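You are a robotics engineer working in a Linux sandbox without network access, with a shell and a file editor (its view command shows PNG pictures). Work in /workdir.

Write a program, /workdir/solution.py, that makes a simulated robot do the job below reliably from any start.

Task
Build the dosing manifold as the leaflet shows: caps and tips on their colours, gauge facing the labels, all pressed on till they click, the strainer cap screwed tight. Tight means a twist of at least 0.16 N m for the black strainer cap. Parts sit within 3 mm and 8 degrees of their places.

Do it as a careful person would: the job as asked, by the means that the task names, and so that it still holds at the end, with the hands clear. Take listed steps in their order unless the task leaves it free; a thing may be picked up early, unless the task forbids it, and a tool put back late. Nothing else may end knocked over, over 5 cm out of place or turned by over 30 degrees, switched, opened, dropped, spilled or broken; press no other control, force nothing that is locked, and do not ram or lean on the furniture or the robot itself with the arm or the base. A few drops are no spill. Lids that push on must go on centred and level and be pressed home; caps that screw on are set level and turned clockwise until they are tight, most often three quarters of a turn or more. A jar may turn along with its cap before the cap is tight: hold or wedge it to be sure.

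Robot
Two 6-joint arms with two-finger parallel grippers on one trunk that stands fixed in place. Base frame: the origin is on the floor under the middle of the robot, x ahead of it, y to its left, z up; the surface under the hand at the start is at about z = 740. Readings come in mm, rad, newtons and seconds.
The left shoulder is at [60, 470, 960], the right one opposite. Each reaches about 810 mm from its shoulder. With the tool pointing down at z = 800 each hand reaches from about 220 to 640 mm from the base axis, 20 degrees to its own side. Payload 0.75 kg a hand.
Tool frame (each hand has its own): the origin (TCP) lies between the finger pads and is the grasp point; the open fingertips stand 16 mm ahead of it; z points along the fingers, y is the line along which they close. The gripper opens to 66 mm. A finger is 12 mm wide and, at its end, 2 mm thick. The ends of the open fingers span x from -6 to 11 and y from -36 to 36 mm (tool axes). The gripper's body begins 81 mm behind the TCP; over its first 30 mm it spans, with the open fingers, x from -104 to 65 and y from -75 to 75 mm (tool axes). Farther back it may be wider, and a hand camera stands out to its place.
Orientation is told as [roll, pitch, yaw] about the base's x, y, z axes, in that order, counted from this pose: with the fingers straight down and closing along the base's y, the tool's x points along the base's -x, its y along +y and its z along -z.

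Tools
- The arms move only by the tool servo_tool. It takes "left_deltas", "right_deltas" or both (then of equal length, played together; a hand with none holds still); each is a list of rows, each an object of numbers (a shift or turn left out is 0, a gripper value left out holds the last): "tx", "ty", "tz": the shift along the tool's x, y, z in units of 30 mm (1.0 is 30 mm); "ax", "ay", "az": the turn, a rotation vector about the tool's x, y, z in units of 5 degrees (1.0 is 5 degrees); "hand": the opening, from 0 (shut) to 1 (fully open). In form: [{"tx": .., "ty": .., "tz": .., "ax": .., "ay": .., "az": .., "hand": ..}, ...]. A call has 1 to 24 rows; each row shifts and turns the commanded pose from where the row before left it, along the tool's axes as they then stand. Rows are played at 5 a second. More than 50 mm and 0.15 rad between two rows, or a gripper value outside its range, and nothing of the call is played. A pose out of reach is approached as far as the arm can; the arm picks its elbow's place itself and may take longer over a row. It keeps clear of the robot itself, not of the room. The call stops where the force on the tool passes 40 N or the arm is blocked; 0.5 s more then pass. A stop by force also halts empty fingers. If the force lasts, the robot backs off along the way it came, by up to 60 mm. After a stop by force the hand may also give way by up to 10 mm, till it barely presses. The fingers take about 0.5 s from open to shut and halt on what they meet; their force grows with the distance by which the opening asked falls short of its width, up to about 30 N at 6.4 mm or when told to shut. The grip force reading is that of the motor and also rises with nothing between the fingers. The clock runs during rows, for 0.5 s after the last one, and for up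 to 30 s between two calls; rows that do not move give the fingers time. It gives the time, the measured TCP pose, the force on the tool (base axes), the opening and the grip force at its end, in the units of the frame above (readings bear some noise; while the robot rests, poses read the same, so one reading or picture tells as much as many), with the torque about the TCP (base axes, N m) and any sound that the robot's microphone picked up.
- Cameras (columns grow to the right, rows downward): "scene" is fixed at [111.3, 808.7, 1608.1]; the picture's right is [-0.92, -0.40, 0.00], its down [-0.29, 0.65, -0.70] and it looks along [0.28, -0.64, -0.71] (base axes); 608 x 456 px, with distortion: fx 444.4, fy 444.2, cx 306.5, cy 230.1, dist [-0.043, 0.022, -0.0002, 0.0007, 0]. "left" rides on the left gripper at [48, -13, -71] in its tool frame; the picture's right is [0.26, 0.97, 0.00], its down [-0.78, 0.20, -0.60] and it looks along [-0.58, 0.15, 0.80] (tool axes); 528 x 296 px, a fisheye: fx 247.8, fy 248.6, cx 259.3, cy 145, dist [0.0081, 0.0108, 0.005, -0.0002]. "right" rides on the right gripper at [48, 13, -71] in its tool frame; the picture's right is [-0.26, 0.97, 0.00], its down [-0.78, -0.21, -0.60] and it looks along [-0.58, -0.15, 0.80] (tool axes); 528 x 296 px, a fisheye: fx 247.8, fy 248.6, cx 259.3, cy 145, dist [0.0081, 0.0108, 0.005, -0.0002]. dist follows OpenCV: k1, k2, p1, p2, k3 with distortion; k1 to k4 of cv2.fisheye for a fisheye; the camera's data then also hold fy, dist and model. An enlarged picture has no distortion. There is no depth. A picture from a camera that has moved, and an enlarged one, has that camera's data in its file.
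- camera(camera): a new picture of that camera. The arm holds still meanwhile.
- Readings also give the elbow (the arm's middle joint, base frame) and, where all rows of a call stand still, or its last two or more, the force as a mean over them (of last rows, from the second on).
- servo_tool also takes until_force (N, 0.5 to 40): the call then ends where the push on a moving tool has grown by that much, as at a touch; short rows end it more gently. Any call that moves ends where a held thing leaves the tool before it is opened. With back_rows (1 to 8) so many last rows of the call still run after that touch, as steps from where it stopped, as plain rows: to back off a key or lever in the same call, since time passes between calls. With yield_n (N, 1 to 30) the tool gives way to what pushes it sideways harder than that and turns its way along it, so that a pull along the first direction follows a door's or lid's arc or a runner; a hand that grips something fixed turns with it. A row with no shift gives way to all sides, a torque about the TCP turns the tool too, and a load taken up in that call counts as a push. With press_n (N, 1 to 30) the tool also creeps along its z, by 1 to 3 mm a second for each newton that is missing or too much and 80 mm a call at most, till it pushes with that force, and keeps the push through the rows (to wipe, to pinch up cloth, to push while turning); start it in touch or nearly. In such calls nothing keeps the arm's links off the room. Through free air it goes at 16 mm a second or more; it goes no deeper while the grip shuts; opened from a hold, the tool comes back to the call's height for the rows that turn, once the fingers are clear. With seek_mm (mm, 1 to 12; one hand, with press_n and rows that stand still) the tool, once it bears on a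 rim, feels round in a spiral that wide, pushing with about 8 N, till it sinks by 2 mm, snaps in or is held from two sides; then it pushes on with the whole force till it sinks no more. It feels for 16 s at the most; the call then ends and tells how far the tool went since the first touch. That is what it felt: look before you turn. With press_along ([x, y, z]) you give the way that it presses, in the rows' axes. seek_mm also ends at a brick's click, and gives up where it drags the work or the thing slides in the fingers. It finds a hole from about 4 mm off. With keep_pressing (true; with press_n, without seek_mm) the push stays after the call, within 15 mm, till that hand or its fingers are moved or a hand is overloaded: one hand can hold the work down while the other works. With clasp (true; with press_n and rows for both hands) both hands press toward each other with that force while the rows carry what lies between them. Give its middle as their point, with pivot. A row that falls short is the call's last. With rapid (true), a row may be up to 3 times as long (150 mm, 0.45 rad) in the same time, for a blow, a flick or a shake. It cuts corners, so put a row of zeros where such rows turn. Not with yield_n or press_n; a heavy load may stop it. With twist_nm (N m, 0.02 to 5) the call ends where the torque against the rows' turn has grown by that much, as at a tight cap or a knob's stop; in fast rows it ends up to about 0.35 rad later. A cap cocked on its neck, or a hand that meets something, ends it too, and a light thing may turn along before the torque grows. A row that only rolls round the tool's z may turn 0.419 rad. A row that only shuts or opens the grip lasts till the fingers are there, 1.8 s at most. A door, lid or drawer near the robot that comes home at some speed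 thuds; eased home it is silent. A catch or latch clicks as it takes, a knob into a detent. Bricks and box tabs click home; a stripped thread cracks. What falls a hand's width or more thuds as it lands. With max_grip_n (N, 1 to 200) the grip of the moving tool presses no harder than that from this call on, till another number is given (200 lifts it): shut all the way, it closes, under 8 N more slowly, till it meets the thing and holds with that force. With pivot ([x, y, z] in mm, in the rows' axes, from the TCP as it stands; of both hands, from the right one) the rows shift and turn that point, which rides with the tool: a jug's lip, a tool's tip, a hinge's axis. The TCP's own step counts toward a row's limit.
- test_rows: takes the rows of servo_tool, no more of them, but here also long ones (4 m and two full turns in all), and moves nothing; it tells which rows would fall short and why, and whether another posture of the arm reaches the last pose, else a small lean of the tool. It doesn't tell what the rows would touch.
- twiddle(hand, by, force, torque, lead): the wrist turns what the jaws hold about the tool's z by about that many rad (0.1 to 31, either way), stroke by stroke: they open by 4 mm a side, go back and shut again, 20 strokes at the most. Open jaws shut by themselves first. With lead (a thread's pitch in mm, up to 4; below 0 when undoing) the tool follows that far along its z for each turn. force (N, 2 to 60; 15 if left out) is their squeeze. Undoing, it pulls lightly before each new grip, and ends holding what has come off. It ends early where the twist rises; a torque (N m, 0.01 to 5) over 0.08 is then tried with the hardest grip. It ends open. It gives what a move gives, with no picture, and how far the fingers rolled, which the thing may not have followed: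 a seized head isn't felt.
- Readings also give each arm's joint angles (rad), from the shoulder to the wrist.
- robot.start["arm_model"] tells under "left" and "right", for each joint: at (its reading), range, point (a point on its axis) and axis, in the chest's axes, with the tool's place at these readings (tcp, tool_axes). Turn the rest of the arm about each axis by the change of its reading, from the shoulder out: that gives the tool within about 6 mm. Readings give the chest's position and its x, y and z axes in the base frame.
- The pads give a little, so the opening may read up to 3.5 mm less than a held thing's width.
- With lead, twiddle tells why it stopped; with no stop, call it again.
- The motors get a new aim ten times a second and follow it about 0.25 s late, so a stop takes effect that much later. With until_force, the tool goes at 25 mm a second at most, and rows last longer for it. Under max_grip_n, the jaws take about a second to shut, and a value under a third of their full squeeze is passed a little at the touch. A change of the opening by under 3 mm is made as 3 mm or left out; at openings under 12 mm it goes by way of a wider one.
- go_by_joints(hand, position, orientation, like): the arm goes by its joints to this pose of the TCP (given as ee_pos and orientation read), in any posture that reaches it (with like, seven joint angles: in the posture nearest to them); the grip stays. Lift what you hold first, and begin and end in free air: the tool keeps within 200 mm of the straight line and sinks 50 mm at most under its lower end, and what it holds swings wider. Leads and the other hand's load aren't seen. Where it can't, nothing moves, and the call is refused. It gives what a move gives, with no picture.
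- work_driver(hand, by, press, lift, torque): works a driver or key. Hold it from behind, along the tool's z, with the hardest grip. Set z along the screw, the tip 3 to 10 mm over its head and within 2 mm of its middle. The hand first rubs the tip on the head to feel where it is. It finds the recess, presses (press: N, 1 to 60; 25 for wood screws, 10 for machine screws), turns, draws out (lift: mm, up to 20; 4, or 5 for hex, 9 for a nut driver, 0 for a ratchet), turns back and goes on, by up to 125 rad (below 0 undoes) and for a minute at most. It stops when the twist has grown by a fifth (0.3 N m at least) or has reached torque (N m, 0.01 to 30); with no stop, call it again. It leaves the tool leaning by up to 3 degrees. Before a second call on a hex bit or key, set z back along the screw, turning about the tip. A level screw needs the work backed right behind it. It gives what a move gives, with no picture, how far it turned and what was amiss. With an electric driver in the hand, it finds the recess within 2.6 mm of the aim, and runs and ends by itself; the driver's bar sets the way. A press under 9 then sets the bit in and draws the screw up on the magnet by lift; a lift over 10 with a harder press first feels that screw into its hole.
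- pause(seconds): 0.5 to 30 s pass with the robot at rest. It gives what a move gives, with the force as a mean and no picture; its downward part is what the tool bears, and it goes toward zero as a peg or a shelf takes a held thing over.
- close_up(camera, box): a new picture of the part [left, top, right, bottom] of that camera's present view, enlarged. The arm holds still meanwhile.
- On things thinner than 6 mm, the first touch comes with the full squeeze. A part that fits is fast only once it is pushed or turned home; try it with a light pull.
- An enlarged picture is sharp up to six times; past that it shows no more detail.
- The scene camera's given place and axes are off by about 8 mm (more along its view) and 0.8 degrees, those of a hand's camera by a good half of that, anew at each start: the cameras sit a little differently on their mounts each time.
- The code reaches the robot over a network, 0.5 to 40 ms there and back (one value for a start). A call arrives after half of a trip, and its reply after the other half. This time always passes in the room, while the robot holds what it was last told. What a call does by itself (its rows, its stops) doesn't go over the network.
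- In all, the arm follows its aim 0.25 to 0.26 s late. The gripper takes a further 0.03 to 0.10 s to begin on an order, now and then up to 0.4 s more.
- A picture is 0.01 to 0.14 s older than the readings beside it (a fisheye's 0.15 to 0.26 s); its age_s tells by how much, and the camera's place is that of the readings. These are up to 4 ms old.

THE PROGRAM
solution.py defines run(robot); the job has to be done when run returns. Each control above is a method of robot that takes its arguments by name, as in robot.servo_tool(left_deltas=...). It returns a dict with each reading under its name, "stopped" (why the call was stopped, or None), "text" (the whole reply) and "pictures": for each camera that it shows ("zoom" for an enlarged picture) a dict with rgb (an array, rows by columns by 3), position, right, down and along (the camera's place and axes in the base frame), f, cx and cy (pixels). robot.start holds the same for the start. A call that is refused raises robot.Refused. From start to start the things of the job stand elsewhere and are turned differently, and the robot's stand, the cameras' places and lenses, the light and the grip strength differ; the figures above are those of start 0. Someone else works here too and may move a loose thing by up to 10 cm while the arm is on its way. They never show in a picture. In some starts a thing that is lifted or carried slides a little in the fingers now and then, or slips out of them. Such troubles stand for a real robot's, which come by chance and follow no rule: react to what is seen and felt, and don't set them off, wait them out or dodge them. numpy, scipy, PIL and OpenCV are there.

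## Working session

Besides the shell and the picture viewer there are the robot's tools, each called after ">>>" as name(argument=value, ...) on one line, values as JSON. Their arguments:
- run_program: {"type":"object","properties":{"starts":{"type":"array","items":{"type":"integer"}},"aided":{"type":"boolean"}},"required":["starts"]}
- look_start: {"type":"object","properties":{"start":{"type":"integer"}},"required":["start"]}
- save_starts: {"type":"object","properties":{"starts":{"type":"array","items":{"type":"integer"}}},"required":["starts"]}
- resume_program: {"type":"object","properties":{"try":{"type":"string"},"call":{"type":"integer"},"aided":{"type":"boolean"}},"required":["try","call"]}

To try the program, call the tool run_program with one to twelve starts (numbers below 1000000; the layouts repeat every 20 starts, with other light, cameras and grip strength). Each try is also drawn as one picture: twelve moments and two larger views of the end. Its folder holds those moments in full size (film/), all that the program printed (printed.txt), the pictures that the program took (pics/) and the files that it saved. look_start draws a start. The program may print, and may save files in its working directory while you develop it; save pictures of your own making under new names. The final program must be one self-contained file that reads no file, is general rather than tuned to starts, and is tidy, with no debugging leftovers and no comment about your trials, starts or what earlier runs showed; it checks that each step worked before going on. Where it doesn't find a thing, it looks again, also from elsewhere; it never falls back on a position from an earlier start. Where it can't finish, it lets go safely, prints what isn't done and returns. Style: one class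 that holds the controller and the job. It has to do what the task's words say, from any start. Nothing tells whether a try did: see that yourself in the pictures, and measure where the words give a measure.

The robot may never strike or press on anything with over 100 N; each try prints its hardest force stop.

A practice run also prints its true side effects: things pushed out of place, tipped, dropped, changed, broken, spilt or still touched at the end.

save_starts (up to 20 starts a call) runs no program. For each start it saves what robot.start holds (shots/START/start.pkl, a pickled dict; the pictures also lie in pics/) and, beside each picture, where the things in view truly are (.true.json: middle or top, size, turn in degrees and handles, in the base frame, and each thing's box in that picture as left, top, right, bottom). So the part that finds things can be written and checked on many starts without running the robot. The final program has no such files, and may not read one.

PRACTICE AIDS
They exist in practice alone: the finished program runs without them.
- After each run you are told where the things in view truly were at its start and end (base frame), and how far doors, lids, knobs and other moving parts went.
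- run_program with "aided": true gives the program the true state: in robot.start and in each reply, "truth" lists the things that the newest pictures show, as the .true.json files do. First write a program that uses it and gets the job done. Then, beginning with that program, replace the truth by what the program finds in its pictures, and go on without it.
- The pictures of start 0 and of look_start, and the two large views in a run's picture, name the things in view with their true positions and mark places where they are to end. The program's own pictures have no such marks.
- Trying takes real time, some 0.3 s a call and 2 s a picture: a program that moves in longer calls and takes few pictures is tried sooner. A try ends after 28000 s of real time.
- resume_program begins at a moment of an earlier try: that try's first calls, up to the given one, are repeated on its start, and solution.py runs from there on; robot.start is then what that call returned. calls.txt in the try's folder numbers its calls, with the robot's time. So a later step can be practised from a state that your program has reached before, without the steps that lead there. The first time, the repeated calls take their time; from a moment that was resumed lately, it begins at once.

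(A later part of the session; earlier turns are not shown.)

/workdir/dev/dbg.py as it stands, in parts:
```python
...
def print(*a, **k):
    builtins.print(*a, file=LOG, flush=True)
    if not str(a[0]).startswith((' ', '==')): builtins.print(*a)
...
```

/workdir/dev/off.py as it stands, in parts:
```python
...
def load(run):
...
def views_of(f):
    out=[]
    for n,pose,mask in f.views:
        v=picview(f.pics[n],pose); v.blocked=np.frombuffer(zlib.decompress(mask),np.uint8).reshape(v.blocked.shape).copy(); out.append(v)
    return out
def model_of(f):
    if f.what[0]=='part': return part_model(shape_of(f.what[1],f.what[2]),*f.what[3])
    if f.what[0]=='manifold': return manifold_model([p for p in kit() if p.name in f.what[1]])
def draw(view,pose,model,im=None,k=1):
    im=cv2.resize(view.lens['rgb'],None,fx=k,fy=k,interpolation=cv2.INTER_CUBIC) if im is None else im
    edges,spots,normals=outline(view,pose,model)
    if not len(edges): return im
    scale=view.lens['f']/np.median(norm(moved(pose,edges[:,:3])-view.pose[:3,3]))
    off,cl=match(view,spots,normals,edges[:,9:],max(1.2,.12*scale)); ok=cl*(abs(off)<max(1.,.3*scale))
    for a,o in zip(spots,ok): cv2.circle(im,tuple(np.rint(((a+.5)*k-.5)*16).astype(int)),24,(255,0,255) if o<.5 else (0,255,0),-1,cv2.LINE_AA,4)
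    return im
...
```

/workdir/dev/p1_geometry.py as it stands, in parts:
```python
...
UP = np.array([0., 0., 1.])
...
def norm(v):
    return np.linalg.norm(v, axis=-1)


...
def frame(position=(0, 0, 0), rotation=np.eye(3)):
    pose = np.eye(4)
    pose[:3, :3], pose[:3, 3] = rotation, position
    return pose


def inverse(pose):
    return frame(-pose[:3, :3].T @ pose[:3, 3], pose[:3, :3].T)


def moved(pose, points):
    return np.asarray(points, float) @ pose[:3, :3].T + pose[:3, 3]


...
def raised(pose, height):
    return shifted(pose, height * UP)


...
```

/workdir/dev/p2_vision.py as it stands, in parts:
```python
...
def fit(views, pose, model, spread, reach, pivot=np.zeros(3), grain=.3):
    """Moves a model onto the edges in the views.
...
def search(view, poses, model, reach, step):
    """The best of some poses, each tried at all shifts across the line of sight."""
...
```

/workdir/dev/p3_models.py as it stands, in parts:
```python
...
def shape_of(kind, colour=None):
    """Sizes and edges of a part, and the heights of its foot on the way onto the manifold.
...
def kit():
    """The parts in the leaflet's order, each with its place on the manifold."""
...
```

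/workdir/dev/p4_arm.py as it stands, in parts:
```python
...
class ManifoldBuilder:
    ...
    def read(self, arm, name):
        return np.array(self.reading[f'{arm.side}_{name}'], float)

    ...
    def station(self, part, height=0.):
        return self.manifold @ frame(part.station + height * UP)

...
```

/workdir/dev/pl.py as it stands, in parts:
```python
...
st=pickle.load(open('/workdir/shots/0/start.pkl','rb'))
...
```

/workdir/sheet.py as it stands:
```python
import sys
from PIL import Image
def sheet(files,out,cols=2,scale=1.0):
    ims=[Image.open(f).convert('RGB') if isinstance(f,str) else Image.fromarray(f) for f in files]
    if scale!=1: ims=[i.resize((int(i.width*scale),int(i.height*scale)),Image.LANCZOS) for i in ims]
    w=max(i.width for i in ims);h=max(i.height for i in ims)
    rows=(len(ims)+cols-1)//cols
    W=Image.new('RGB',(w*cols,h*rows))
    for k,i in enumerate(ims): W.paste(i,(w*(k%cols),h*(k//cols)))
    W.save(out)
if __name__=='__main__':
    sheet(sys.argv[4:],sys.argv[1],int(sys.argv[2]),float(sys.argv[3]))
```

View /tmp/sheet.png

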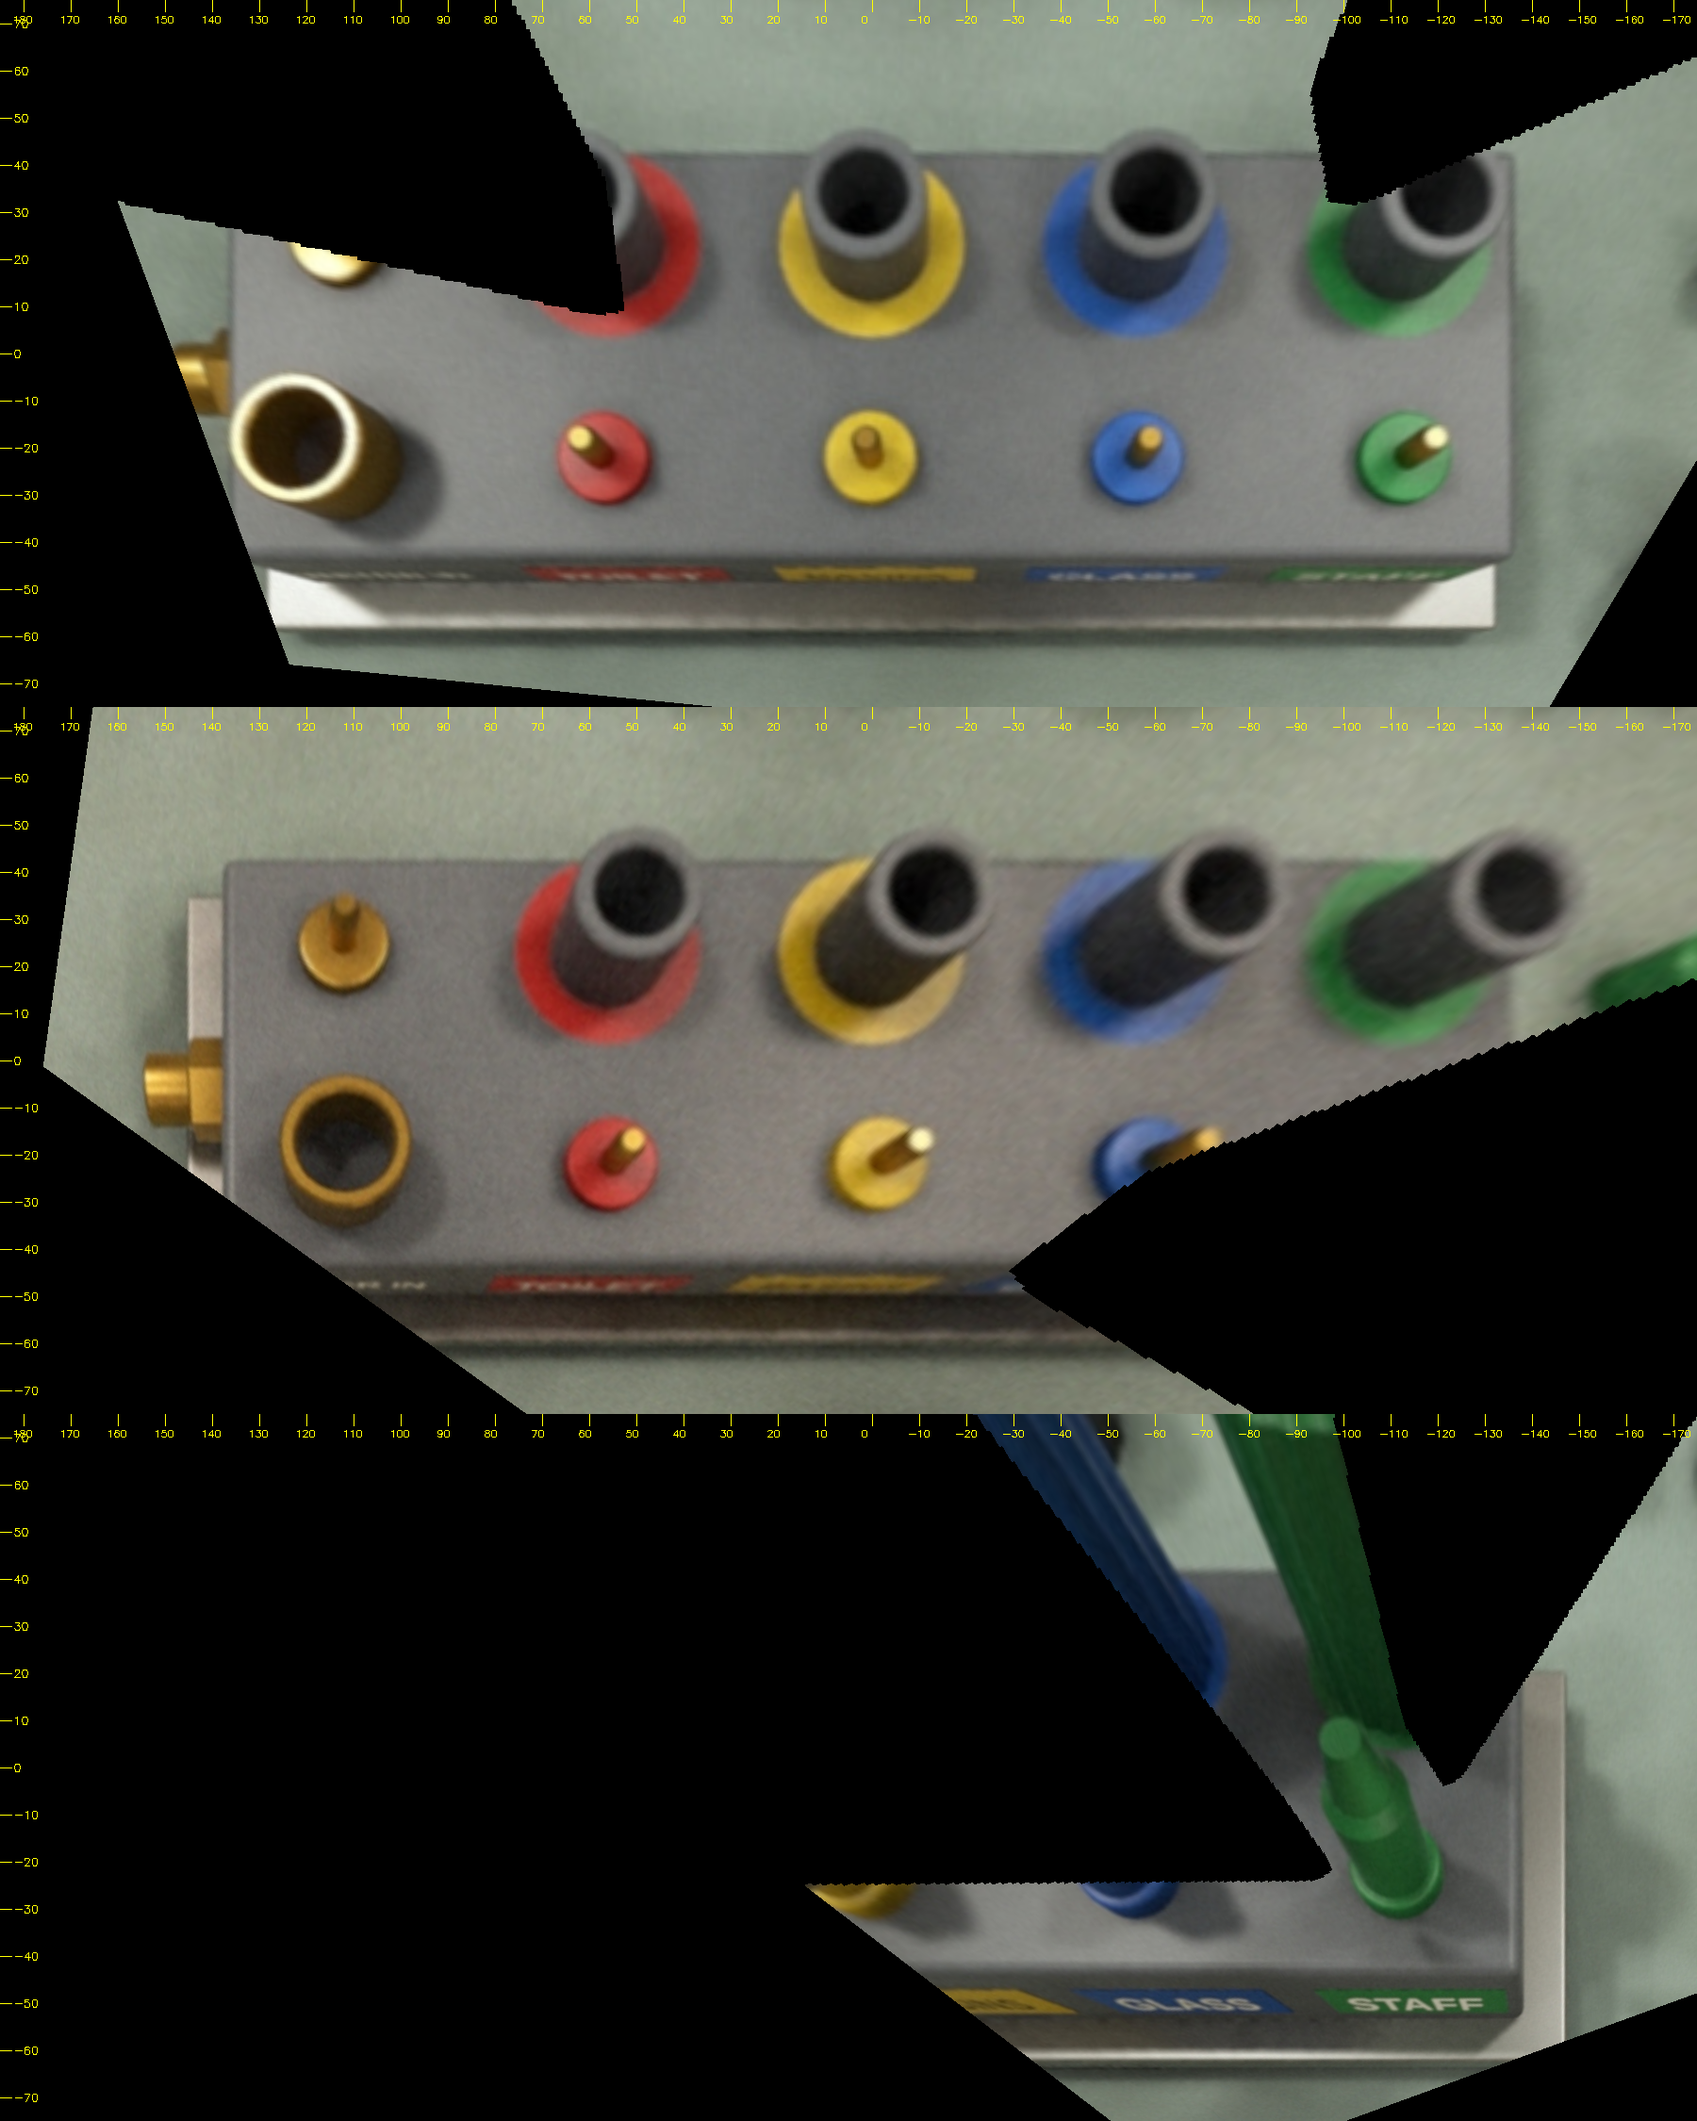

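```bash
cd /workdir/runs; cat > /workdir/dev/pr.py <<'EOF'
import re,sys,glob
kind=sys.argv[2]
for run in sorted(glob.glob('/workdir/runs/'+sys.argv[1])):
    cur=None
    for l in open(run+'/log.txt'):
        if l.startswith('=='): cur=l.split(' lean')[0][3:]+l.split(' lean')[1][:3]; seq=[]
        m=re.search(r'push (\S+) err.*F \[ *(\S+) +(\S+) +(\S+)\] w (\S+) (.*)\[ *(\S+) +(\S+) +(\S+)\]$',l.strip())
        if m and cur: seq.append('%s:%s%s%s'%(m[1],m[9],'*' if 'snap' in m[6] else '','!' if 'stopped' in m[6] else ''))
        if l.startswith(' FINAL') and kind in cur: print(run[-7:],re.sub('insert for the|socket','',cur),' '.join(s for s in seq if float(s.split(':')[0])>=float(sys.argv[3])),'|',re.search(r'\d\.\d\d \[.*?\]',l)[0])
EOF
python /workdir/dev/pr.py '025_*' insert 8 | cut -c1-230
```

```text
start20  red  left 30 8:13.4 8:10.8 8:10.6 12:8.3 12:7.6 16:4.9 16:3.1 16:1.5 16:1.4 20:1.5 | 0.98 [-0.8  0.4  0.0]
start20  yellow  left 39 8:11.0 8:10.9 12:7.9 12:5.7 12:3.4 12:1.7 12:1.7 16:1.7 20:1.6 | 0.95 [-0.1  0.3 -0.1]
start20  blue  right 15 8:13.0 8:13.0 12:11.2 12:10.3 16:8.6 16:8.0 20:5.8 20:3.9 20:2.3 20:0.9 20:0.7 | 0.95 [-0.9 -0.6  0.1]
start20  green  right 15 8:12.3 8:11.4 12:7.9 12:5.7 12:2.6 12:0.1 12:-0.1 16:-0.6 20:-0.8 | 0.94 [-0.1 -0.2  0.1]
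start21  red  left 27 8:11.2 8:11.2 12:9.7 12:8.7 16:7.3 16:5.8 16:4.2 16:2.7 16:1.5 16:1.5 20:1.5 | 0.98 [ 0.2 -0.2 -0.5]
start21  yellow  left 39 8:10.9 8:9.8 12:6.5 12:6.1 16:2.5 16:2.1 20:2.1 | 0.95 [-0.2  0.0  0.2]
start21  green  right 15 8:13.0 8:12.1 12:10.1 12:8.4 12:6.8 12:5.0 12:2.3 12:1.0 16:0.9 20:0.8 | 0.95 [-0.5  0.0 -0.0]
start22  red  left 27 8:11.1 8:10.4 12:6.7 12:4.7 12:2.7 12:1.6 16:1.5 20:1.2 | 0.97 [-0.5  0.1 -0.2]
start22  yellow  left 39 8:10.0 8:7.5 8:4.7 8:2.3 8:1.8 12:1.7 16:1.6 20:1.6 | 0.93 [-0.0 -0.3  0.3]
start22  blue  right 15 8:13.2 8:13.1 12:11.4 12:10.5 16:7.5 16:5.5 16:4.6 20:1.8 20:0.8 24:-0.3 28:-1.0 32:-2.4! 32:-2.4! | 0.52 [-1.5 -1.1 -2.4]
start22  green  right 15 8:12.7 8:11.2 8:10.8 12:9.6 16:6.4 16:3.1 16:0.3 16:0.1 20:-0.6 24:-0.8 | 0.87 [-1.0 -0.8  0.2]
start23  red  left 27 8:12.1 12:10.5 12:10.2 16:8.5 16:8.2 20:6.8 20:5.6 24:4.3 24:2.9 24:1.8 28:0.5 28:0.3 | 0.96 [ 0.3 -0.2 -0.3]
start23  yellow  left 39 8:8.6 8:7.5 12:4.4 12:2.7 12:1.6 16:1.3 20:1.2 | 0.94 [-0.0  0.3  0.1]
start23  blue  right 15 8:13.4 8:13.1 12:11.0 12:10.7 16:8.1 16:7.3 20:4.4 20:2.3 20:1.1 20:0.9 | 0.70 [ 0.7 -0.6  0.3]
start23  green  right 15 8:10.3 8:7.8 8:5.5 8:3.7 8:1.7 8:1.4 12:0.8 16:0.7 20:0.3 24:0.1 | 0.84 [1.5 0.3 0.4]
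start24  red  left 27 8:10.9 8:10.4 12:9.6 16:8.3 16:7.6 20:5.6 20:3.6 20:1.8 20:1.3 24:1.0 | 0.96 [ 0.1  0.4 -0.2]
start24  yellow  left 39 8:13.1 8:12.8 12:9.9 12:7.6 12:4.6 12:1.4 12:0.6 16:0.1 20:0.1 | 0.97 [-0.1 -0.2  0.1]
start24  blue  right 15 8:13.8 8:13.4 12:12.8 16:11.1 16:10.8 20:7.0 20:3.2 20:1.5 20:1.4 | 0.83 [0.6 0.1 0.3]
start24  green  right 15 8:13.2 8:13.1 12:10.2 12:8.9 12:7.9 16:5.6 16:3.4 16:1.4 16:1.3 20:1.2 | 0.84 [-1.0 -0.5  0.1]
start25  red  left 30 8:12.6 8:10.7 8:9.5 8:8.5 12:4.9 12:2.2 12:1.3 16:1.1 20:0.8 | 0.99 [-0.2  0.0 -0.3]
start25  yellow  left 39 8:12.4 12:10.8 12:10.4 16:8.1 16:5.8 16:3.6 16:1.9 16:1.9 20:1.8 | 0.94 [-0.3  0.0  0.2]
start25  blue  right 15 8:11.6 8:10.7 12:8.1 12:5.2 12:2.5 12:1.3 16:1.1 20:0.6 24:0.4 | 0.97 [-0.8 -0.4 -0.1]
start25  green  right 15 8:11.5 8:10.3 8:7.7 8:5.7 8:4.7 12:1.2 12:1.0 16:1.0 20:0.7 | 0.94 [-0.4 -0.1  0.1]
start26  red  left 30 8:11.1 8:10.2 12:8.5 12:7.4 16:5.3 16:2.8 16:1.9 20:1.6 | 0.98 [ 0.1  0.1 -0.2]
start26  blue  right 15 8:11.4 8:10.2 8:9.1 12:3.6 12:1.2 12:1.1 16:1.0 20:-0.7 20:-1.0 | 0.78 [0.8 0.2 0.4]
start26  green  right 15 8:12.7 8:12.7 12:11.8 16:10.1 16:9.0 20:6.1 20:2.7 20:0.6 20:0.3 | 0.93 [-0.4 -0.3  0.3]
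start27  red  left 27 8:10.8 8:9.3 8:9.3 12:5.9 12:2.6 12:0.9 12:0.8 16:0.7 20:0.5 | 0.96 [-0.3  0.2 -0.3]
start27  yellow  left 39 8:10.7 8:10.3 12:7.7 12:5.5 12:4.5 16:2.0 16:1.6 20:1.1 24:0.7 28:-0.2 32:-0.7 36:-0.6! | 0.90 [ 0.8 -0.8 -0.2]
start27  blue  right 15 8:13.2 8:12.8 12:10.0 12:7.0 12:6.9 16:3.1 16:1.4 16:1.4 20:1.2 | 0.94 [-0.9 -0.3 -0.0]
start27  green  right 15 8:11.4 8:9.4 8:8.3 12:3.0 12:1.1 12:1.0 16:0.9 20:0.8 | 0.96 [-0.8  0.0  0.1]
start28  red  left 27 8:11.2 8:10.8 12:10.5 16:9.3 16:8.5 20:6.4 20:5.4 24:3.8 24:2.9 28:1.1 28:0.8 | 0.97 [ 0.3 -0.2 -0.4]
start28  yellow  left 39 8:10.8 8:10.3 12:8.9 12:8.6 16:7.3 16:6.2 20:3.4 20:1.5 20:1.4 | 0.94 [-0.1  0.2  0.1]
start28  blue  right 15 8:11.2 8:10.4 12:7.1 12:3.5 12:1.2 12:1.2 16:1.1 20:1.2 | 0.95 [-0.5  0.3 -0.2]
start28  green  right 15 8:18.9 8:12.7 8:11.8 12:9.9 12:7.5 12:5.5 12:3.3 12:1.3 12:1.2 16:0.9 20:0.8 | 0.91 [-0.6 -0.3 -0.1]
start29  red  left 27 8:10.6 12:8.1 12:7.7 16:3.3 16:0.9 16:0.9 20:0.7 | 0.91 [-0.0  0.2 -0.3]
start29  yellow  left 39 8:12.5 8:11.5 12:10.7 16:8.3 16:7.8 20:5.6 20:3.7 20:3.0 24:1.5 24:1.2 | 0.90 [ 0.1 -0.7  0.3]
start29  blue  right 15 8:12.8 8:11.3 8:10.9 12:9.3 12:6.8 12:5.0 12:3.7 12:2.2 12:1.2 16:1.1 20:1.1 | 0.96 [-0.8 -0.2 -0.1]
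start29  green  right 15 8:11.0 8:10.8 12:8.3 12:5.0 12:1.9 12:1.4 16:1.4 20:1.3 | 0.92 [-0.9 -0.2  0.1]
start30  red  left 27 8:12.5 8:12.5 12:9.9 12:9.3 16:5.3 16:4.3 20:3.9 24:1.3 24:1.1 | 0.96 [ 0.4 -0.3 -0.1]
start30  yellow  left 39 8:11.1 8:10.8 12:10.4 16:8.8 16:8.2 20:7.1 24:4.9 24:3.2 24:1.8 24:1.0 28:0.6 32:0.3! | 0.84 [ 1.6 -1.2  0.8]
start30  blue  right 15 8:13.0 8:13.0 12:10.8 12:10.1 16:8.4 16:8.3 20:4.7 20:1.1 20:1.0 | 0.94 [-0.8 -0.4  0.1]
start30  green  right 15 8:12.0 8:10.9 12:7.3 12:2.3 12:1.1 12:1.1 16:1.1 20:0.6 24:0.4 | 0.92 [-1.0 -0.2 -0.0]
start31  red  left 27 8:12.8 8:11.5 8:11.4 12:8.8 12:8.4 16:4.2 16:1.4 16:1.3 20:0.9 | 0.89 [ 0.4  0.1 -0.7]
start31  yellow  left 39 8:12.5 8:11.0 8:10.3 12:5.2 12:1.7 12:1.4 16:1.3 20:1.3 | 0.87 [0.1 0.1 0.1]
start31  blue  right 15 8:13.3 8:13.0 12:11.8 12:10.7 16:8.1 16:6.5 16:4.2 16:1.2 16:1.0 20:0.7 | 0.96 [-0.8 -0.5 -0.0]
start31  green  right 15 8:12.8 8:12.3 12:9.0 12:7.0 12:4.6 12:2.5 12:1.1 12:1.0 16:0.6 20:0.2 24:-0.8 28:-1.6 32:-1.1! | 0.86 [0.8 0.2 0.0]
```

```bash
cd /workdir/runs; for k in "cap" tip gauge; do echo $k; python /workdir/dev/pr.py '025_*' "$k" 4 | grep -v strainer | sed 's/|.*//' | awk '{printf "%s ", $NF} END {print ""}'; done; python /workdir/dev/pr.py '025_*' gauge 0 | cut -c1-220; grep -h "FINAL gauge\|FINAL red cap\|FINAL strainer cap" 025*/log.txt | sort | cut -c1-90; awk '/^== gauge/,0' 025_start25/log.txt | head -20 | cut -c1-200
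```

```text
cap
16:-0.6* 8:-0.8* 16:-0.9* 12:-0.7* 
tip
8:4.1* 20:1.8* 16:3.6* 8:4.5* 16:4.9* 16:4.9* 12:4.2* 8:4.5* 12:4.2* 8:5.7* 16:4.1* 8:4.8* 16:3.8* 8:4.5* 16:3.6* 12:4.3* 8:5.4* 8:4.7* 36:-0.7! 16:4.8* 12:4.2* 12:4.2* 8:4.3* 12:5.5* 8:4.3* 8:4.9* 8:4.5* 12:4.4* 12:4.0* 8:4.6* 16:4.3* 16:3.8* 8:4.4* 8:4.5* 12:4.3* 8:4.4* 12:3.9* 12:4.3* 12:4.2* 8:4.2* 8:4.7* 16:2.9* 8:4.5* 8:4.0* 12:4.1* 16:3.8* 12:4.4* 16:4.0* 
gauge
12:3.4* 16:3.7* 16:3.6* 12:3.3* 12:3.7* 16:3.0* 16:3.2* 
start20 gauge right 33 0.5:15.7 2:15.7 4:15.6 6:15.6 8:15.6 0.5:13.2 2:6.0 4:5.0 8:4.8 12:3.4* | 0.82 [0.9 0.6 0.0]
start24 gauge right 36 0.5:13.2 2:7.5 4:5.1 4:5.0 8:5.2 12:5.0 16:3.7* | 0.81 [ 0.8  0.7 -0.0]
start27 gauge right 33 0.5:16.3 2:8.0 4:5.3 4:5.1 8:5.0 12:4.8 16:3.6* | 0.83 [ 0.8  0.6 -0.1]
start28 gauge left 18 0.5:13.7 2:7.7 4:5.3 4:5.2 8:4.6 12:3.3* | 0.84 [ 0.8 -0.5 -0.5]
start29 gauge left 21 0.5:15.5 2:15.5 4:15.4 6:15.1 8:14.6 0.5:14.0 2:7.7 4:4.8 4:4.8 8:4.6 12:3.7* | 0.83 [ 0.9 -0.3 -0.6]
start30 gauge right 33 0.5:10.4 2:4.9 4:4.5 8:4.4 12:4.0 16:3.0* | 0.81 [ 0.8  0.6 -0.1]
start31 gauge right 33 0.5:11.5 2:5.5 4:5.0 8:5.0 12:4.3 16:3.2* | 0.82 [0.8 0.6 0.2]
 FINAL gauge 0.81 [ 0.8  0.6 -0.1] [ 1.0 -0.7 -1.4]
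 FINAL gauge 0.81 [ 0.8  0.7 -0.0] [ 0.9 -0.3 -1.3]
 FINAL gauge 0.82 [0.8 0.6 0.2] [ 1.0 -0.4 -1.7]
 FINAL gauge 0.82 [0.9 0.6 0.0] [ 1.2 -0.3 -1.5]
 FINAL gauge 0.83 [ 0.8  0.6 -0.1] [ 0.9 -0.4 -2.1]
 FINAL gauge 0.83 [ 0.9 -0.3 -0.6] [-0.7 -0.6  0.7]
 FINAL gauge 0.84 [ 0.8 -0.5 -0.5] [-0.8 -0.0  0.9]
 FINAL red cap 0.20 [ -1.4  -1.8 -12.8] [-0.4  0.6 21.1]
 FINAL red cap 0.61 [ 0.1 -0.1 -0.1] [-0.3  0.2 14.7]
 FINAL red cap 0.71 [ 0.4  0.3 -0.4] [-0.3  0.7 17.1]
 FINAL red cap 0.79 [ 0.3  0.2 -0.2] [-0.2  0.3 21.6]
 FINAL red cap 0.79 [ 0.4  0.2 -0.1] [-0.0  0.3 39.4]
 FINAL red cap 0.79 [0.3 0.1 0.0] [-0.2  0.5 42.0]
 FINAL red cap 0.80 [ 0.3  0.1 -0.1] [-0.2  0.5 30.4]
 FINAL red cap 0.80 [ 0.5  0.1 -0.2] [-0.3  0.4 28.4]
 FINAL red cap 0.81 [ 0.3  0.1 -0.0] [-0.2  0.5 19.3]
 FINAL red cap 0.83 [ 0.2  0.0 -0.0] [-0.2  0.5 26.5]
 FINAL red cap 0.84 [ 0.2  0.2 -0.1] [-0.1  0.5 25.2]
 FINAL red cap 0.84 [ 0.2  0.2 -0.1] [-0.3  0.5  1.1]
 FINAL strainer cap 0.83 [ 0.3  0.0 -0.0] [ 0.3 -0.2  5.5]
 FINAL strainer cap 0.84 [ 0.7 -0.1 -0.4] [ 0.1 -0.3 16.4]
 FINAL strainer cap 0.85 [ 0.1 -0.0  0.0] [ -0.0   0.3 -33.4]
 FINAL strainer cap 0.85 [ 0.1 -0.4 -0.7] [ -0.3   0.4 -39.9]
 FINAL strainer cap 0.85 [0.0 0.2 0.3] [ 0.3  0.0 10.2]
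 FINAL strainer cap 0.86 [ 0.3  0.2 -0.1] [  0.7  -0.2 -29.8]
 FINAL strainer cap 0.87 [ 0.3 -0.2  0.0] [  0.1  -0.1 -47.0]
 FINAL strainer cap 0.89 [ 0.1 -0.1  0.0] [  0.0   0.6 -32.1]
 FINAL strainer cap 0.89 [-0.5  0.2  0.8] [0.1 0.7 2.2]
 FINAL strainer cap 0.89 [0.2 0.1 0.1] [  0.1   0.7 -45.0]
 FINAL strainer cap 0.91 [ 0.4 -0.0  0.2] [  0.4   0.0 -41.9]Traceback (most recent call last):
  File "/workdir/dev/pr.py", line 9, in <module>
    if l.startswith(' FINAL') and kind in cur: print(run[-7:],re.sub('insert for the|socket','',cur),' '.join(s for s in seq if float(s.split(':')[0])>=float(sys.argv[3])),'|',re.search(r'\d\.\d\d \[.*?\]',l)[0])
                                                                                                     ~~~~~~~~^^^^^^^^^^^^^^^^^^^^^^^^^^^^^^^^^^^^^^^^^^^^^^^^^^^^^^^^^^^^^^
  File "/workdir/dev/pr.py", line 9, in <genexpr>
    if l.startswith(' FINAL') and kind in cur: print(run[-7:],re.sub('insert for the|socket','',cur),' '.join(s for s in seq if float(s.split(':')[0])>=float(sys.argv[3])),'|',re.search(r'\d\.\d\d \[.*?\]',l)[0])
                                                                                                                                ~~~~~^^^^^^^^^^^^^^^^^
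ValueError: could not convert string to float: 'None'
```

```bash
cd /workdir/dev; cat > /tmp/t4.py <<'EOF'
import os
exec(open('/workdir/dev/off.py').read())
import cv2,collections
res=collections.defaultdict(list); out=[]
for s in range(20,32):
    run='025_start%d'%s
    pics,fits=load(run)
    man=pickle.load(open(sorted(glob.glob('/workdir/runs/%s/ck_*.pkl'%run))[0],'rb'))['manifold']
    for f in fits:
        if f.caller!='inspect': continue
        shape=shape_of(f.what[1],f.what[2]); v=views_of(f)[0]
        p=moved(inverse(man),f.start[:3,3]); st=min(kit(),key=lambda q:norm(q.station[:2]-p[:2])+1000*(q.shape.kind!=shape.kind))
        at=man@frame(st.station+shape.seat*UP); model=model_of(f); r=[]
        for dz in (0,3):
            pose,q,n=fit([v],raised(at,dz),model,[.4,.4,3,.02,.02,1e-4 if shape.round else .1],1.2,np.zeros(3),shape.grain)
            r.append((q,(inverse(at)@pose)[:3,3],pose))
        res[st.name].append('%.2f/%.1f,%.2f/%.1f'%(r[0][0],r[0][1][2],r[1][0],r[1][1][2]))
        if s in (21,28) and shape.kind=='tip':
            im=draw(v,r[0][2],model); fn='/tmp/o%d.png'%len(out); cv2.imwrite(fn,im[...,::-1]); out.append(fn)
for k,v in res.items(): print(k,' '.join(v))
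os.system('python /workdir/sheet.py /tmp/sheet.png 4 0.8 '+' '.join(out))
EOF
python /tmp/t4.py
```

```text
insert for the red socket 0.98/-0.3,0.98/-0.3 0.98/-0.4,0.98/-0.4 0.97/-0.5,0.97/-0.4 0.99/-0.1,0.99/-0.1 0.96/-0.3,0.96/-0.3 1.00/-0.3,1.00/-0.3 0.98/-0.2,0.96/-0.2 0.97/-0.5,0.97/-0.4 0.94/-0.3,0.94/-0.3 0.92/-0.5,0.92/-0.4 0.94/0.0,0.51/2.1 0.87/-0.5,0.88/-0.5
insert for the yellow socket 0.94/-0.2,0.56/1.0 0.95/0.2,0.57/1.4 0.93/0.4,0.53/1.3 0.93/0.0,0.31/4.0 0.97/0.2,0.52/1.3 0.94/0.1,0.57/1.2 0.95/-0.1,0.46/2.3 0.95/0.0,0.37/2.1 0.89/0.4,0.54/1.4 0.97/0.9,0.53/1.7 0.87/0.1,0.87/0.1
insert for the blue socket 0.94/-0.4,0.94/-0.4 0.92/-0.5,0.92/-0.5 0.85/-0.7,0.85/-0.7 0.86/-0.2,0.86/-0.2 0.96/-0.6,0.96/-0.6 0.83/-0.6,0.82/-0.6 0.96/-0.5,0.96/-0.5 0.89/-0.5,0.91/-0.5 0.97/-0.5,0.97/-0.4 0.95/-0.3,0.95/-0.3 0.97/-0.4,0.97/-0.4
insert for the green socket 0.96/-0.0,0.96/0.0 0.95/-0.2,0.95/-0.2 0.89/-0.5,0.89/-0.5 0.87/-0.3,0.87/-0.3 0.84/-0.4,0.84/-0.4 0.94/-0.0,0.93/-0.0 0.92/0.1,0.92/0.1 0.96/-0.3,0.96/-0.3 0.92/-0.4,0.92/-0.4 0.91/-0.2,0.91/-0.2 0.95/-0.6,0.95/-0.5 0.98/-0.3,0.98/-0.3
red cap 0.84/-0.0,0.85/-0.0 0.79/-0.1,0.78/-0.1 0.81/-0.3,0.81/-0.3 0.64/0.1,0.65/-0.0 0.77/-0.0,0.77/-0.0 0.80/0.1,0.80/0.1 0.66/-0.0,0.61/-0.0 0.84/-0.1,0.84/-0.1 0.82/-0.0,0.82/-0.0 0.72/-0.2,0.72/-0.2 0.83/0.0,0.83/0.0 0.80/0.0,0.80/0.1
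yellow cap 0.79/-0.0,0.80/-0.0 0.84/-0.4,0.84/-0.3 0.80/0.0,0.29/3.3 0.83/-0.3,0.82/-0.3 0.80/0.1,0.29/3.2 0.88/-0.3,0.88/-0.3 0.79/-0.1,0.80/-0.1 0.78/-0.2,0.81/-0.1 0.61/-0.4,0.67/-0.3 0.69/-0.0,0.73/0.0 0.76/0.1,0.36/3.5 0.65/-0.1,0.68/-0.1
blue cap 0.62/-0.3,0.62/0.1 0.62/-0.2,0.65/0.0 0.60/-0.2,0.60/-0.1 0.54/-0.3,0.55/-0.6 0.61/-0.2,0.60/0.0 0.62/-0.3,0.63/-0.3 0.54/-0.3,0.57/-0.2 0.65/-0.2,0.65/-0.3 0.55/-0.2,0.55/-0.5 0.59/-0.2,0.58/-0.4 0.56/-0.2,0.59/-0.4 0.64/-0.3,0.64/-0.3
green cap 0.54/-0.2,0.58/0.1 0.69/-0.1,0.69/-0.1 0.64/-0.2,0.64/-0.2 0.48/-0.4,0.46/-0.2 0.52/-0.3,0.52/-0.1 0.60/-0.3,0.59/-0.0 0.50/-0.3,0.55/-0.0 0.54/-0.4,0.58/-0.1 0.64/-0.3,0.65/-0.3 0.77/-0.3,0.77/-0.3 0.61/-0.2,0.61/-0.2 0.53/-0.2,0.53/-0.0
red tip 0.71/0.3,0.71/0.3 0.70/0.5,0.70/0.5 0.69/0.4,0.69/0.5 0.67/0.3,0.66/0.4 0.72/0.8,0.72/0.8 0.66/0.6,0.66/0.6 0.70/0.5,0.70/0.5 0.73/0.3,0.73/0.3 0.70/0.5,0.69/0.5 0.71/0.5,0.70/0.5 0.72/1.1,0.72/1.1 0.68/0.4,0.68/0.4
yellow tip 0.90/0.5,0.90/0.5 0.87/0.8,0.87/0.8 0.82/1.5,0.82/1.5 0.86/0.4,0.86/0.5 0.82/0.5,0.82/0.5 0.86/0.4,0.86/0.4 0.82/1.0,0.82/1.0 0.85/0.3,0.85/0.4 0.88/0.3,0.88/0.3 0.84/0.5,0.84/0.5 0.83/0.5,0.83/0.5 0.83/0.3,0.82/0.3
blue tip 0.83/0.3,0.83/0.3 0.68/0.5,0.67/0.5 0.72/0.5,0.72/0.5 0.66/0.5,0.35/3.2 0.14/-0.7,0.14/4.1 0.68/0.6,0.68/0.6 0.66/0.4,0.23/2.0 0.64/0.7,0.64/0.7 0.62/0.5,0.37/3.3 0.64/0.6,0.29/1.9 0.67/1.0,0.67/1.0 0.66/0.7,0.65/0.7
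green tip 0.77/0.1,0.77/0.1 0.76/0.1,0.75/0.1 0.75/0.5,0.75/0.5 0.73/0.2,0.73/0.2 0.74/0.5,0.74/0.5 0.75/1.3,0.75/1.4 0.71/0.1,0.71/0.2 0.74/0.1,0.75/0.2 0.74/0.1,0.74/0.1 0.73/-0.1,0.73/-0.1 0.75/0.2,0.75/0.2 0.73/0.4,0.73/0.5
strainer 0.89/-0.1,0.89/-0.1 0.92/-0.0,0.92/-0.0 0.97/-0.2,0.97/-0.2 0.87/0.1,0.87/0.1 0.92/-0.2,0.92/-0.2 0.91/-0.2,0.92/-0.2 0.91/-0.1,0.91/-0.1 0.92/-0.1,0.92/-0.0 0.94/0.1,0.94/0.1 0.95/-0.2,0.95/-0.2 0.94/-0.0,0.93/0.0 0.91/-0.1,0.91/-0.1
strainer cap 0.90/0.1,0.90/0.3 0.85/-0.1,0.85/-0.1 0.85/-0.1,0.87/-0.0 0.87/-0.1,0.87/-0.1 0.81/-0.1,0.82/0.1 0.92/0.2,0.92/0.2 0.82/-0.3,0.81/-0.2 0.89/0.4,0.89/0.4 0.88/0.2,0.88/0.2 0.86/-0.5,0.84/-0.3 0.90/0.6,0.90/0.6
gauge 0.81/0.1,0.73/0.1 0.81/-0.0,0.81/-0.0 0.80/-0.2,0.80/-0.1 0.84/-0.5,0.84/-0.5 0.83/-0.6,0.83/-0.6 0.80/-0.1,0.74/-0.1 0.83/0.2,0.82/0.2
```

View /tmp/sheet.png

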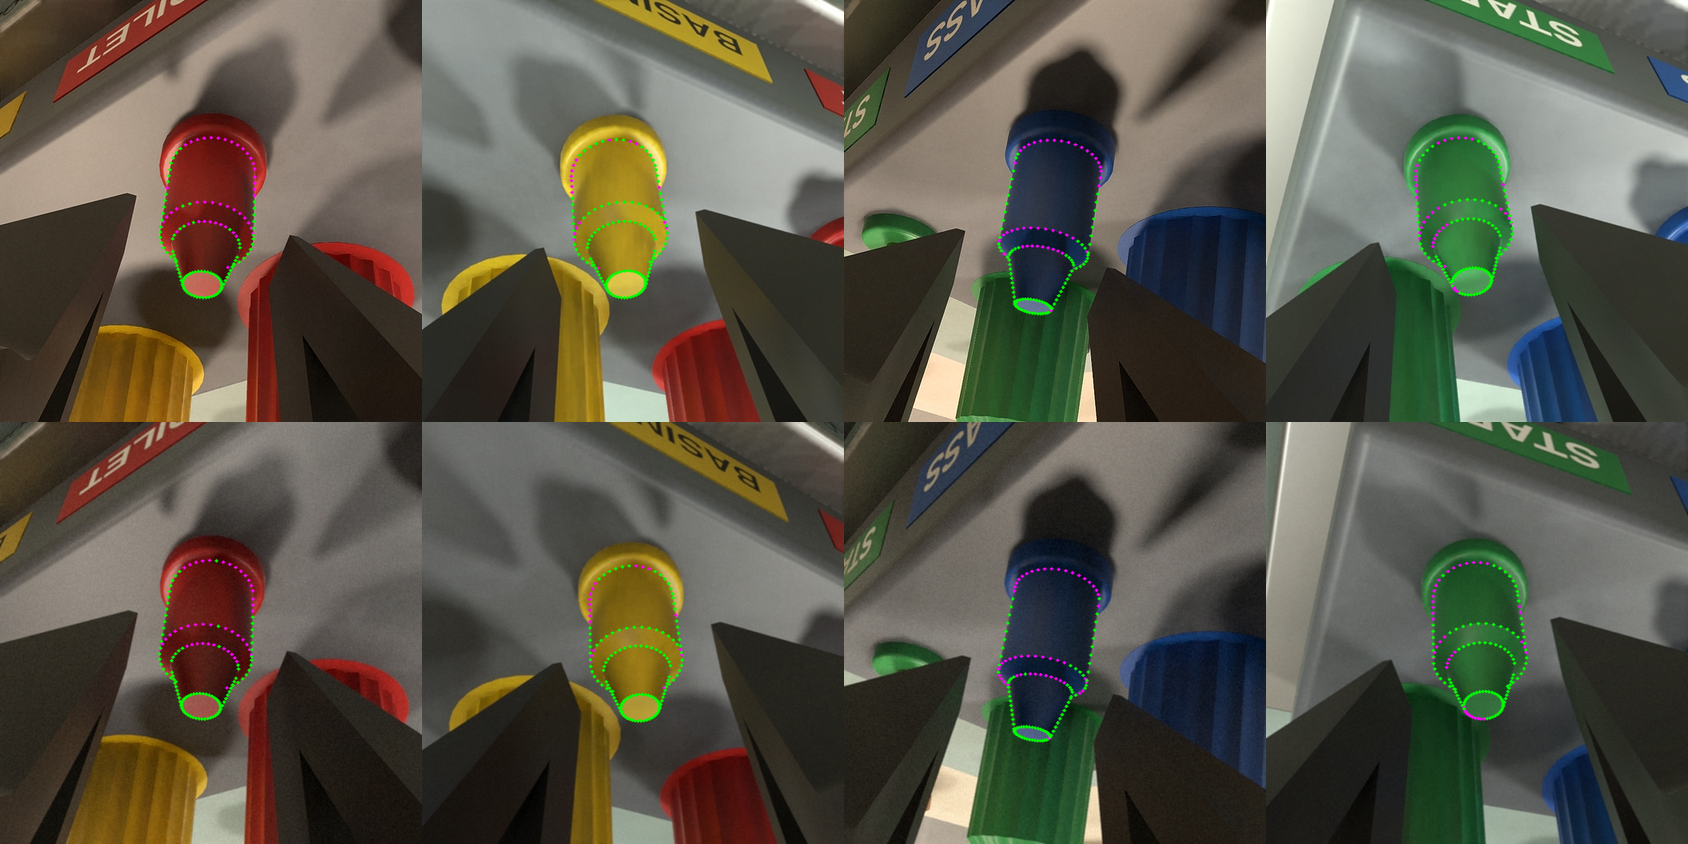

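```bash
cd /workdir/runs; awk '/CHECKPOINT.* red cap/,/^== yellow cap/' 025_start24/log.txt | cut -c1-170 | grep -v "fit_manifold" | head -70; grep -A14 "CHECKPOINT.* gauge" 025_start25/log.txt | cut -c1-200
```

```text
  CHECKPOINT 197 red cap
    move 333 r d 159  err [-0.8  0.1 -0.3] F [-15.0 -13.2  -5.7] w 65.8  
    move 336 r d 166  err [ 0.5 -0.0  0.8] F [15.7  5.7  1.8] w 65.8  
    move 339 r d 159  err [-1.2  0.2 -0.3] F [4.4 4.2 0.3] w 65.8  
    move 343 l d 294  err [ 2.0  0.5 -0.3] F [-15.1  19.1  -6.5] w 65.8  
    move 346 l d 132  err [-0.9 -0.2 -1.0] F [ 15.3 -12.4   2.3] w 65.8  
    move 350 l d 196  err [-0.4  0.4  0.1] F [ 9.0 -6.3  1.9] w 65.8  
    move 353 r d 100  err [-0.1 -0.7 -0.6] F [-9.1 -2.8 -4.5] w 65.8  
    move 356 r d 136  err [ 0.3  0.1 -0.5] F [-8.9 -6.4 -3.6] w 65.8  
== red cap right lean 21 [ 440.2 -272.7  747.9] [515.1  -9.3 789.5] t 356
    move 360 r d 141  err [0.9 0.6 0.5] F [2.5 2.2 5.1] w 47.8  
    move 362 r d 33  err [-0.2 -0.3  1.1] F [2.7 0.9 4.7] w 47.8  
      fit see_standing cap [77] q 0.61 96 d [-0.7  0.1  0.5]
    move 369 r d 41  err [-0.8 -0.7  0.1] F [-6.9 -3.4  3.8] w 47.8  
      fit see_standing cap [78] q 0.65 94 d [ 0.1 -0.0 -0.1]
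    move 371 r d 19  err [-0.4 -0.8  0.0] F [-8.2 -3.4  4.6] w 47.8  
    move 372 r d 1  err [-0.6  0.3 -0.7] F [-1.9 -1.1  1.7] w 47.8  
      fit see_standing cap [79] q 0.70 94 d [-0.3 -0.0  0.1]
    move 377 r d 25  err [0.6 0.7 0.6] F [ 2.3  1.1 -7.6] w 32.4  
      fit see_held cap [80] q 0.65 73 d [ 0.1  0.2 -0.1]
      fit see_held cap [80] q 0.65 73 d [ 0.1  0.2 -0.1]
      fit see_held cap [80] q 0.56 68 d [ 1.7  1.1 -1.2]
      fit see_held cap [80] q 0.46 78 d [-1.9 -0.9  1.1]
      fit see_held cap [80] q 0.43 67 d [-1.5 -0.9  0.8]
      fit see_held cap [80] q 0.30 84 d [-1.4  0.1  1.5]
    move 382 r d 278  err [-0.5 -0.3 -0.7] F [-16.9 -17.5  -2.3] w 32.4  [-5.4 -5.0 64.6]
    move 383 r d 6  err [1.0 0.4 0.7] F [2.4 2.1 4.9] w 32.4  [-3.6 -4.1 59.5]
      fit see_held cap [81] q 0.70 72 d [ 0.0  0.4 -0.0]
      fit see_held cap [81] q 0.71 70 d [ 0.2 -0.3  0.0]
      fit see_held cap [81] q 0.64 67 d [ 1.4  1.6 -1.1]
      fit see_held cap [81] q 0.48 78 d [-1.6 -1.3  1.3]
      fit see_held cap [81] q 0.38 67 d [-1.1 -1.1  0.8]
      fit see_held cap [81] q 0.20 80 d [ 0.4 -0.0  0.0]
   SIGHT foot [-3.2 -4.6 60.5] tilt [-0.5 -0.0] grip at [-0.6 -0.2 24.3] lean 21.7 stretch 577
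    move 385 r d 18  err [-0.2 -0.3 -1.6] F [-14.0 -13.6  -0.5] w 32.4  [-0.2 -0.3 41.4]
    move 387 r d 3  err [-0.0  0.4 -0.0] F [3.5 4.3 4.9] w 32.4  [ 0.0  0.4 38.0]
      fit see_held cap [83] q 0.70 72 d [ 0.1  0.4 -0.1]
      fit see_held cap [83] q 0.70 72 d [ 0.1  0.4 -0.1]
      fit see_held cap [83] q 0.58 67 d [ 1.3  2.0 -1.2]
      fit see_held cap [83] q 0.46 78 d [-1.5 -1.5  1.2]
      fit see_held cap [83] q 0.45 67 d [-0.7 -1.0  0.4]
      fit see_held cap [83] q 0.25 84 d [-0.3 -0.5  0.7]
   SIGHT foot [ 0.2  0.9 38.1] tilt [-0.1  0.3] grip at [-0.8 -0.5 24.5] lean 21.9 stretch 580
    move 388 r d 1  err [-0.5  0.6 -1.5] F [18.5 20.8 -2.8] w 32.4  [-0.4  0.6 36.5]
    move 390 r d 2  err [0.0 0.6 1.2] F [-1.2 -0.2 -6.3] w 32.4  [ 0.1  0.5 39.2]
    move 391 r d 1  err [-0.5  0.3 -0.4] F [ 5.2  4.8 -6.2] w 32.4  [-0.3  0.3 37.6]
      fit see_held cap [85] q 0.71 72 d [-0.1 -0.1  0.1]
      fit see_held cap [85] q 0.71 72 d [-0.1 -0.1  0.1]
      fit see_held cap [85] q 0.66 67 d [ 1.1  1.8 -1.1]
      fit see_held cap [85] q 0.48 78 d [-1.9 -1.2  1.5]
      fit see_held cap [85] q 0.32 62 d [-0.8 -0.6  0.4]
      fit see_held cap [85] q 0.27 85 d [0.2 0.4 0.0]
   SIGHT foot [-0.1  0.1 37.6] tilt [-0.7  0.0] grip at [-0.8 -0.4 24.4] lean 21.6 stretch 578
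    move 394 r d 21 push 0.5 err [-0.8  0.3  2.7] F [-8.9 -7.7  5.7] w 32.4  [-0.6  0.3 19.7]
    move 396 r d 3 push 2 err [-0.5  0.3  3.0] F [-14.1 -14.4   6.6] w 32.4  [-0.4  0.4 19.7]
    move 397 r d 3 push 4 err [-0.3  0.6  2.9] F [-11.0 -10.9   8.7] w 32.4  [-0.2  0.8 19.6]
    move 399 r d 3 push 6 err [-0.3  0.5  2.9] F [-7.5 -7.1 12.2] w 32.4  [-0.2  0.7 19.5]
    move 400 r d 3 push 8 err [-0.3  0.6  2.8] F [-1.9 -0.9 14.6] w 32.4  [-0.2  0.7 19.3]
   SIGHT foot [-0.4  1.2 19.6] tilt [-0.3 -0.2] grip at [-0.8 -0.4 24.4] lean 21.6 stretch 577
    move 402 r d 5  err [-0.5  0.3 -0.9] F [ 3.1  3.7 -8.4] w 32.4  [-1.1  1.4 23.7]
    move 404 r d 14  err [-2.0  0.7 -1.9] F [ 1.7  1.7 -8.1] w 32.4  [-1.9  0.7 36.1]
      fit see_held cap [89] q 0.73 71 d [0.2 0.2 0.2]
      fit see_held cap [89] q 0.73 71 d [0.2 0.2 0.2]
      fit see_held cap [89] q 0.50 67 d [ 0.6  1.0 -0.8]
      fit see_held cap [89] q 0.49 77 d [-1.8 -0.9  1.6]
      fit see_held cap [89] q 0.43 66 d [-0.6 -1.3  0.6]
      fit see_held cap [89] q 0.22 86 d [0.1 0.1 0.3]
   SIGHT foot [-1.8  0.1 36.0] tilt [-0.1  0.5] grip at [-1.0 -0.5 24.2] lean 22.0 stretch 578
    move 405 r d 3  err [0.6 1.4 1.1] F [11.6 11.2 -3.4] w 32.4  [ 0.7  1.6 39.2]
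    move 407 r d 2  err [-0.5  0.5  1.2] F [13.9 13.4 -3.0] w 32.4  [-0.5  0.5 39.2]
  CHECKPOINT 815 gauge
gauge no hand can get at it
NOT DONE gauge
    move 1318 l d 343  err [-0.7  0.8 -0.1] F [ 7.6 -7.2  0.3] w 46.4  
```

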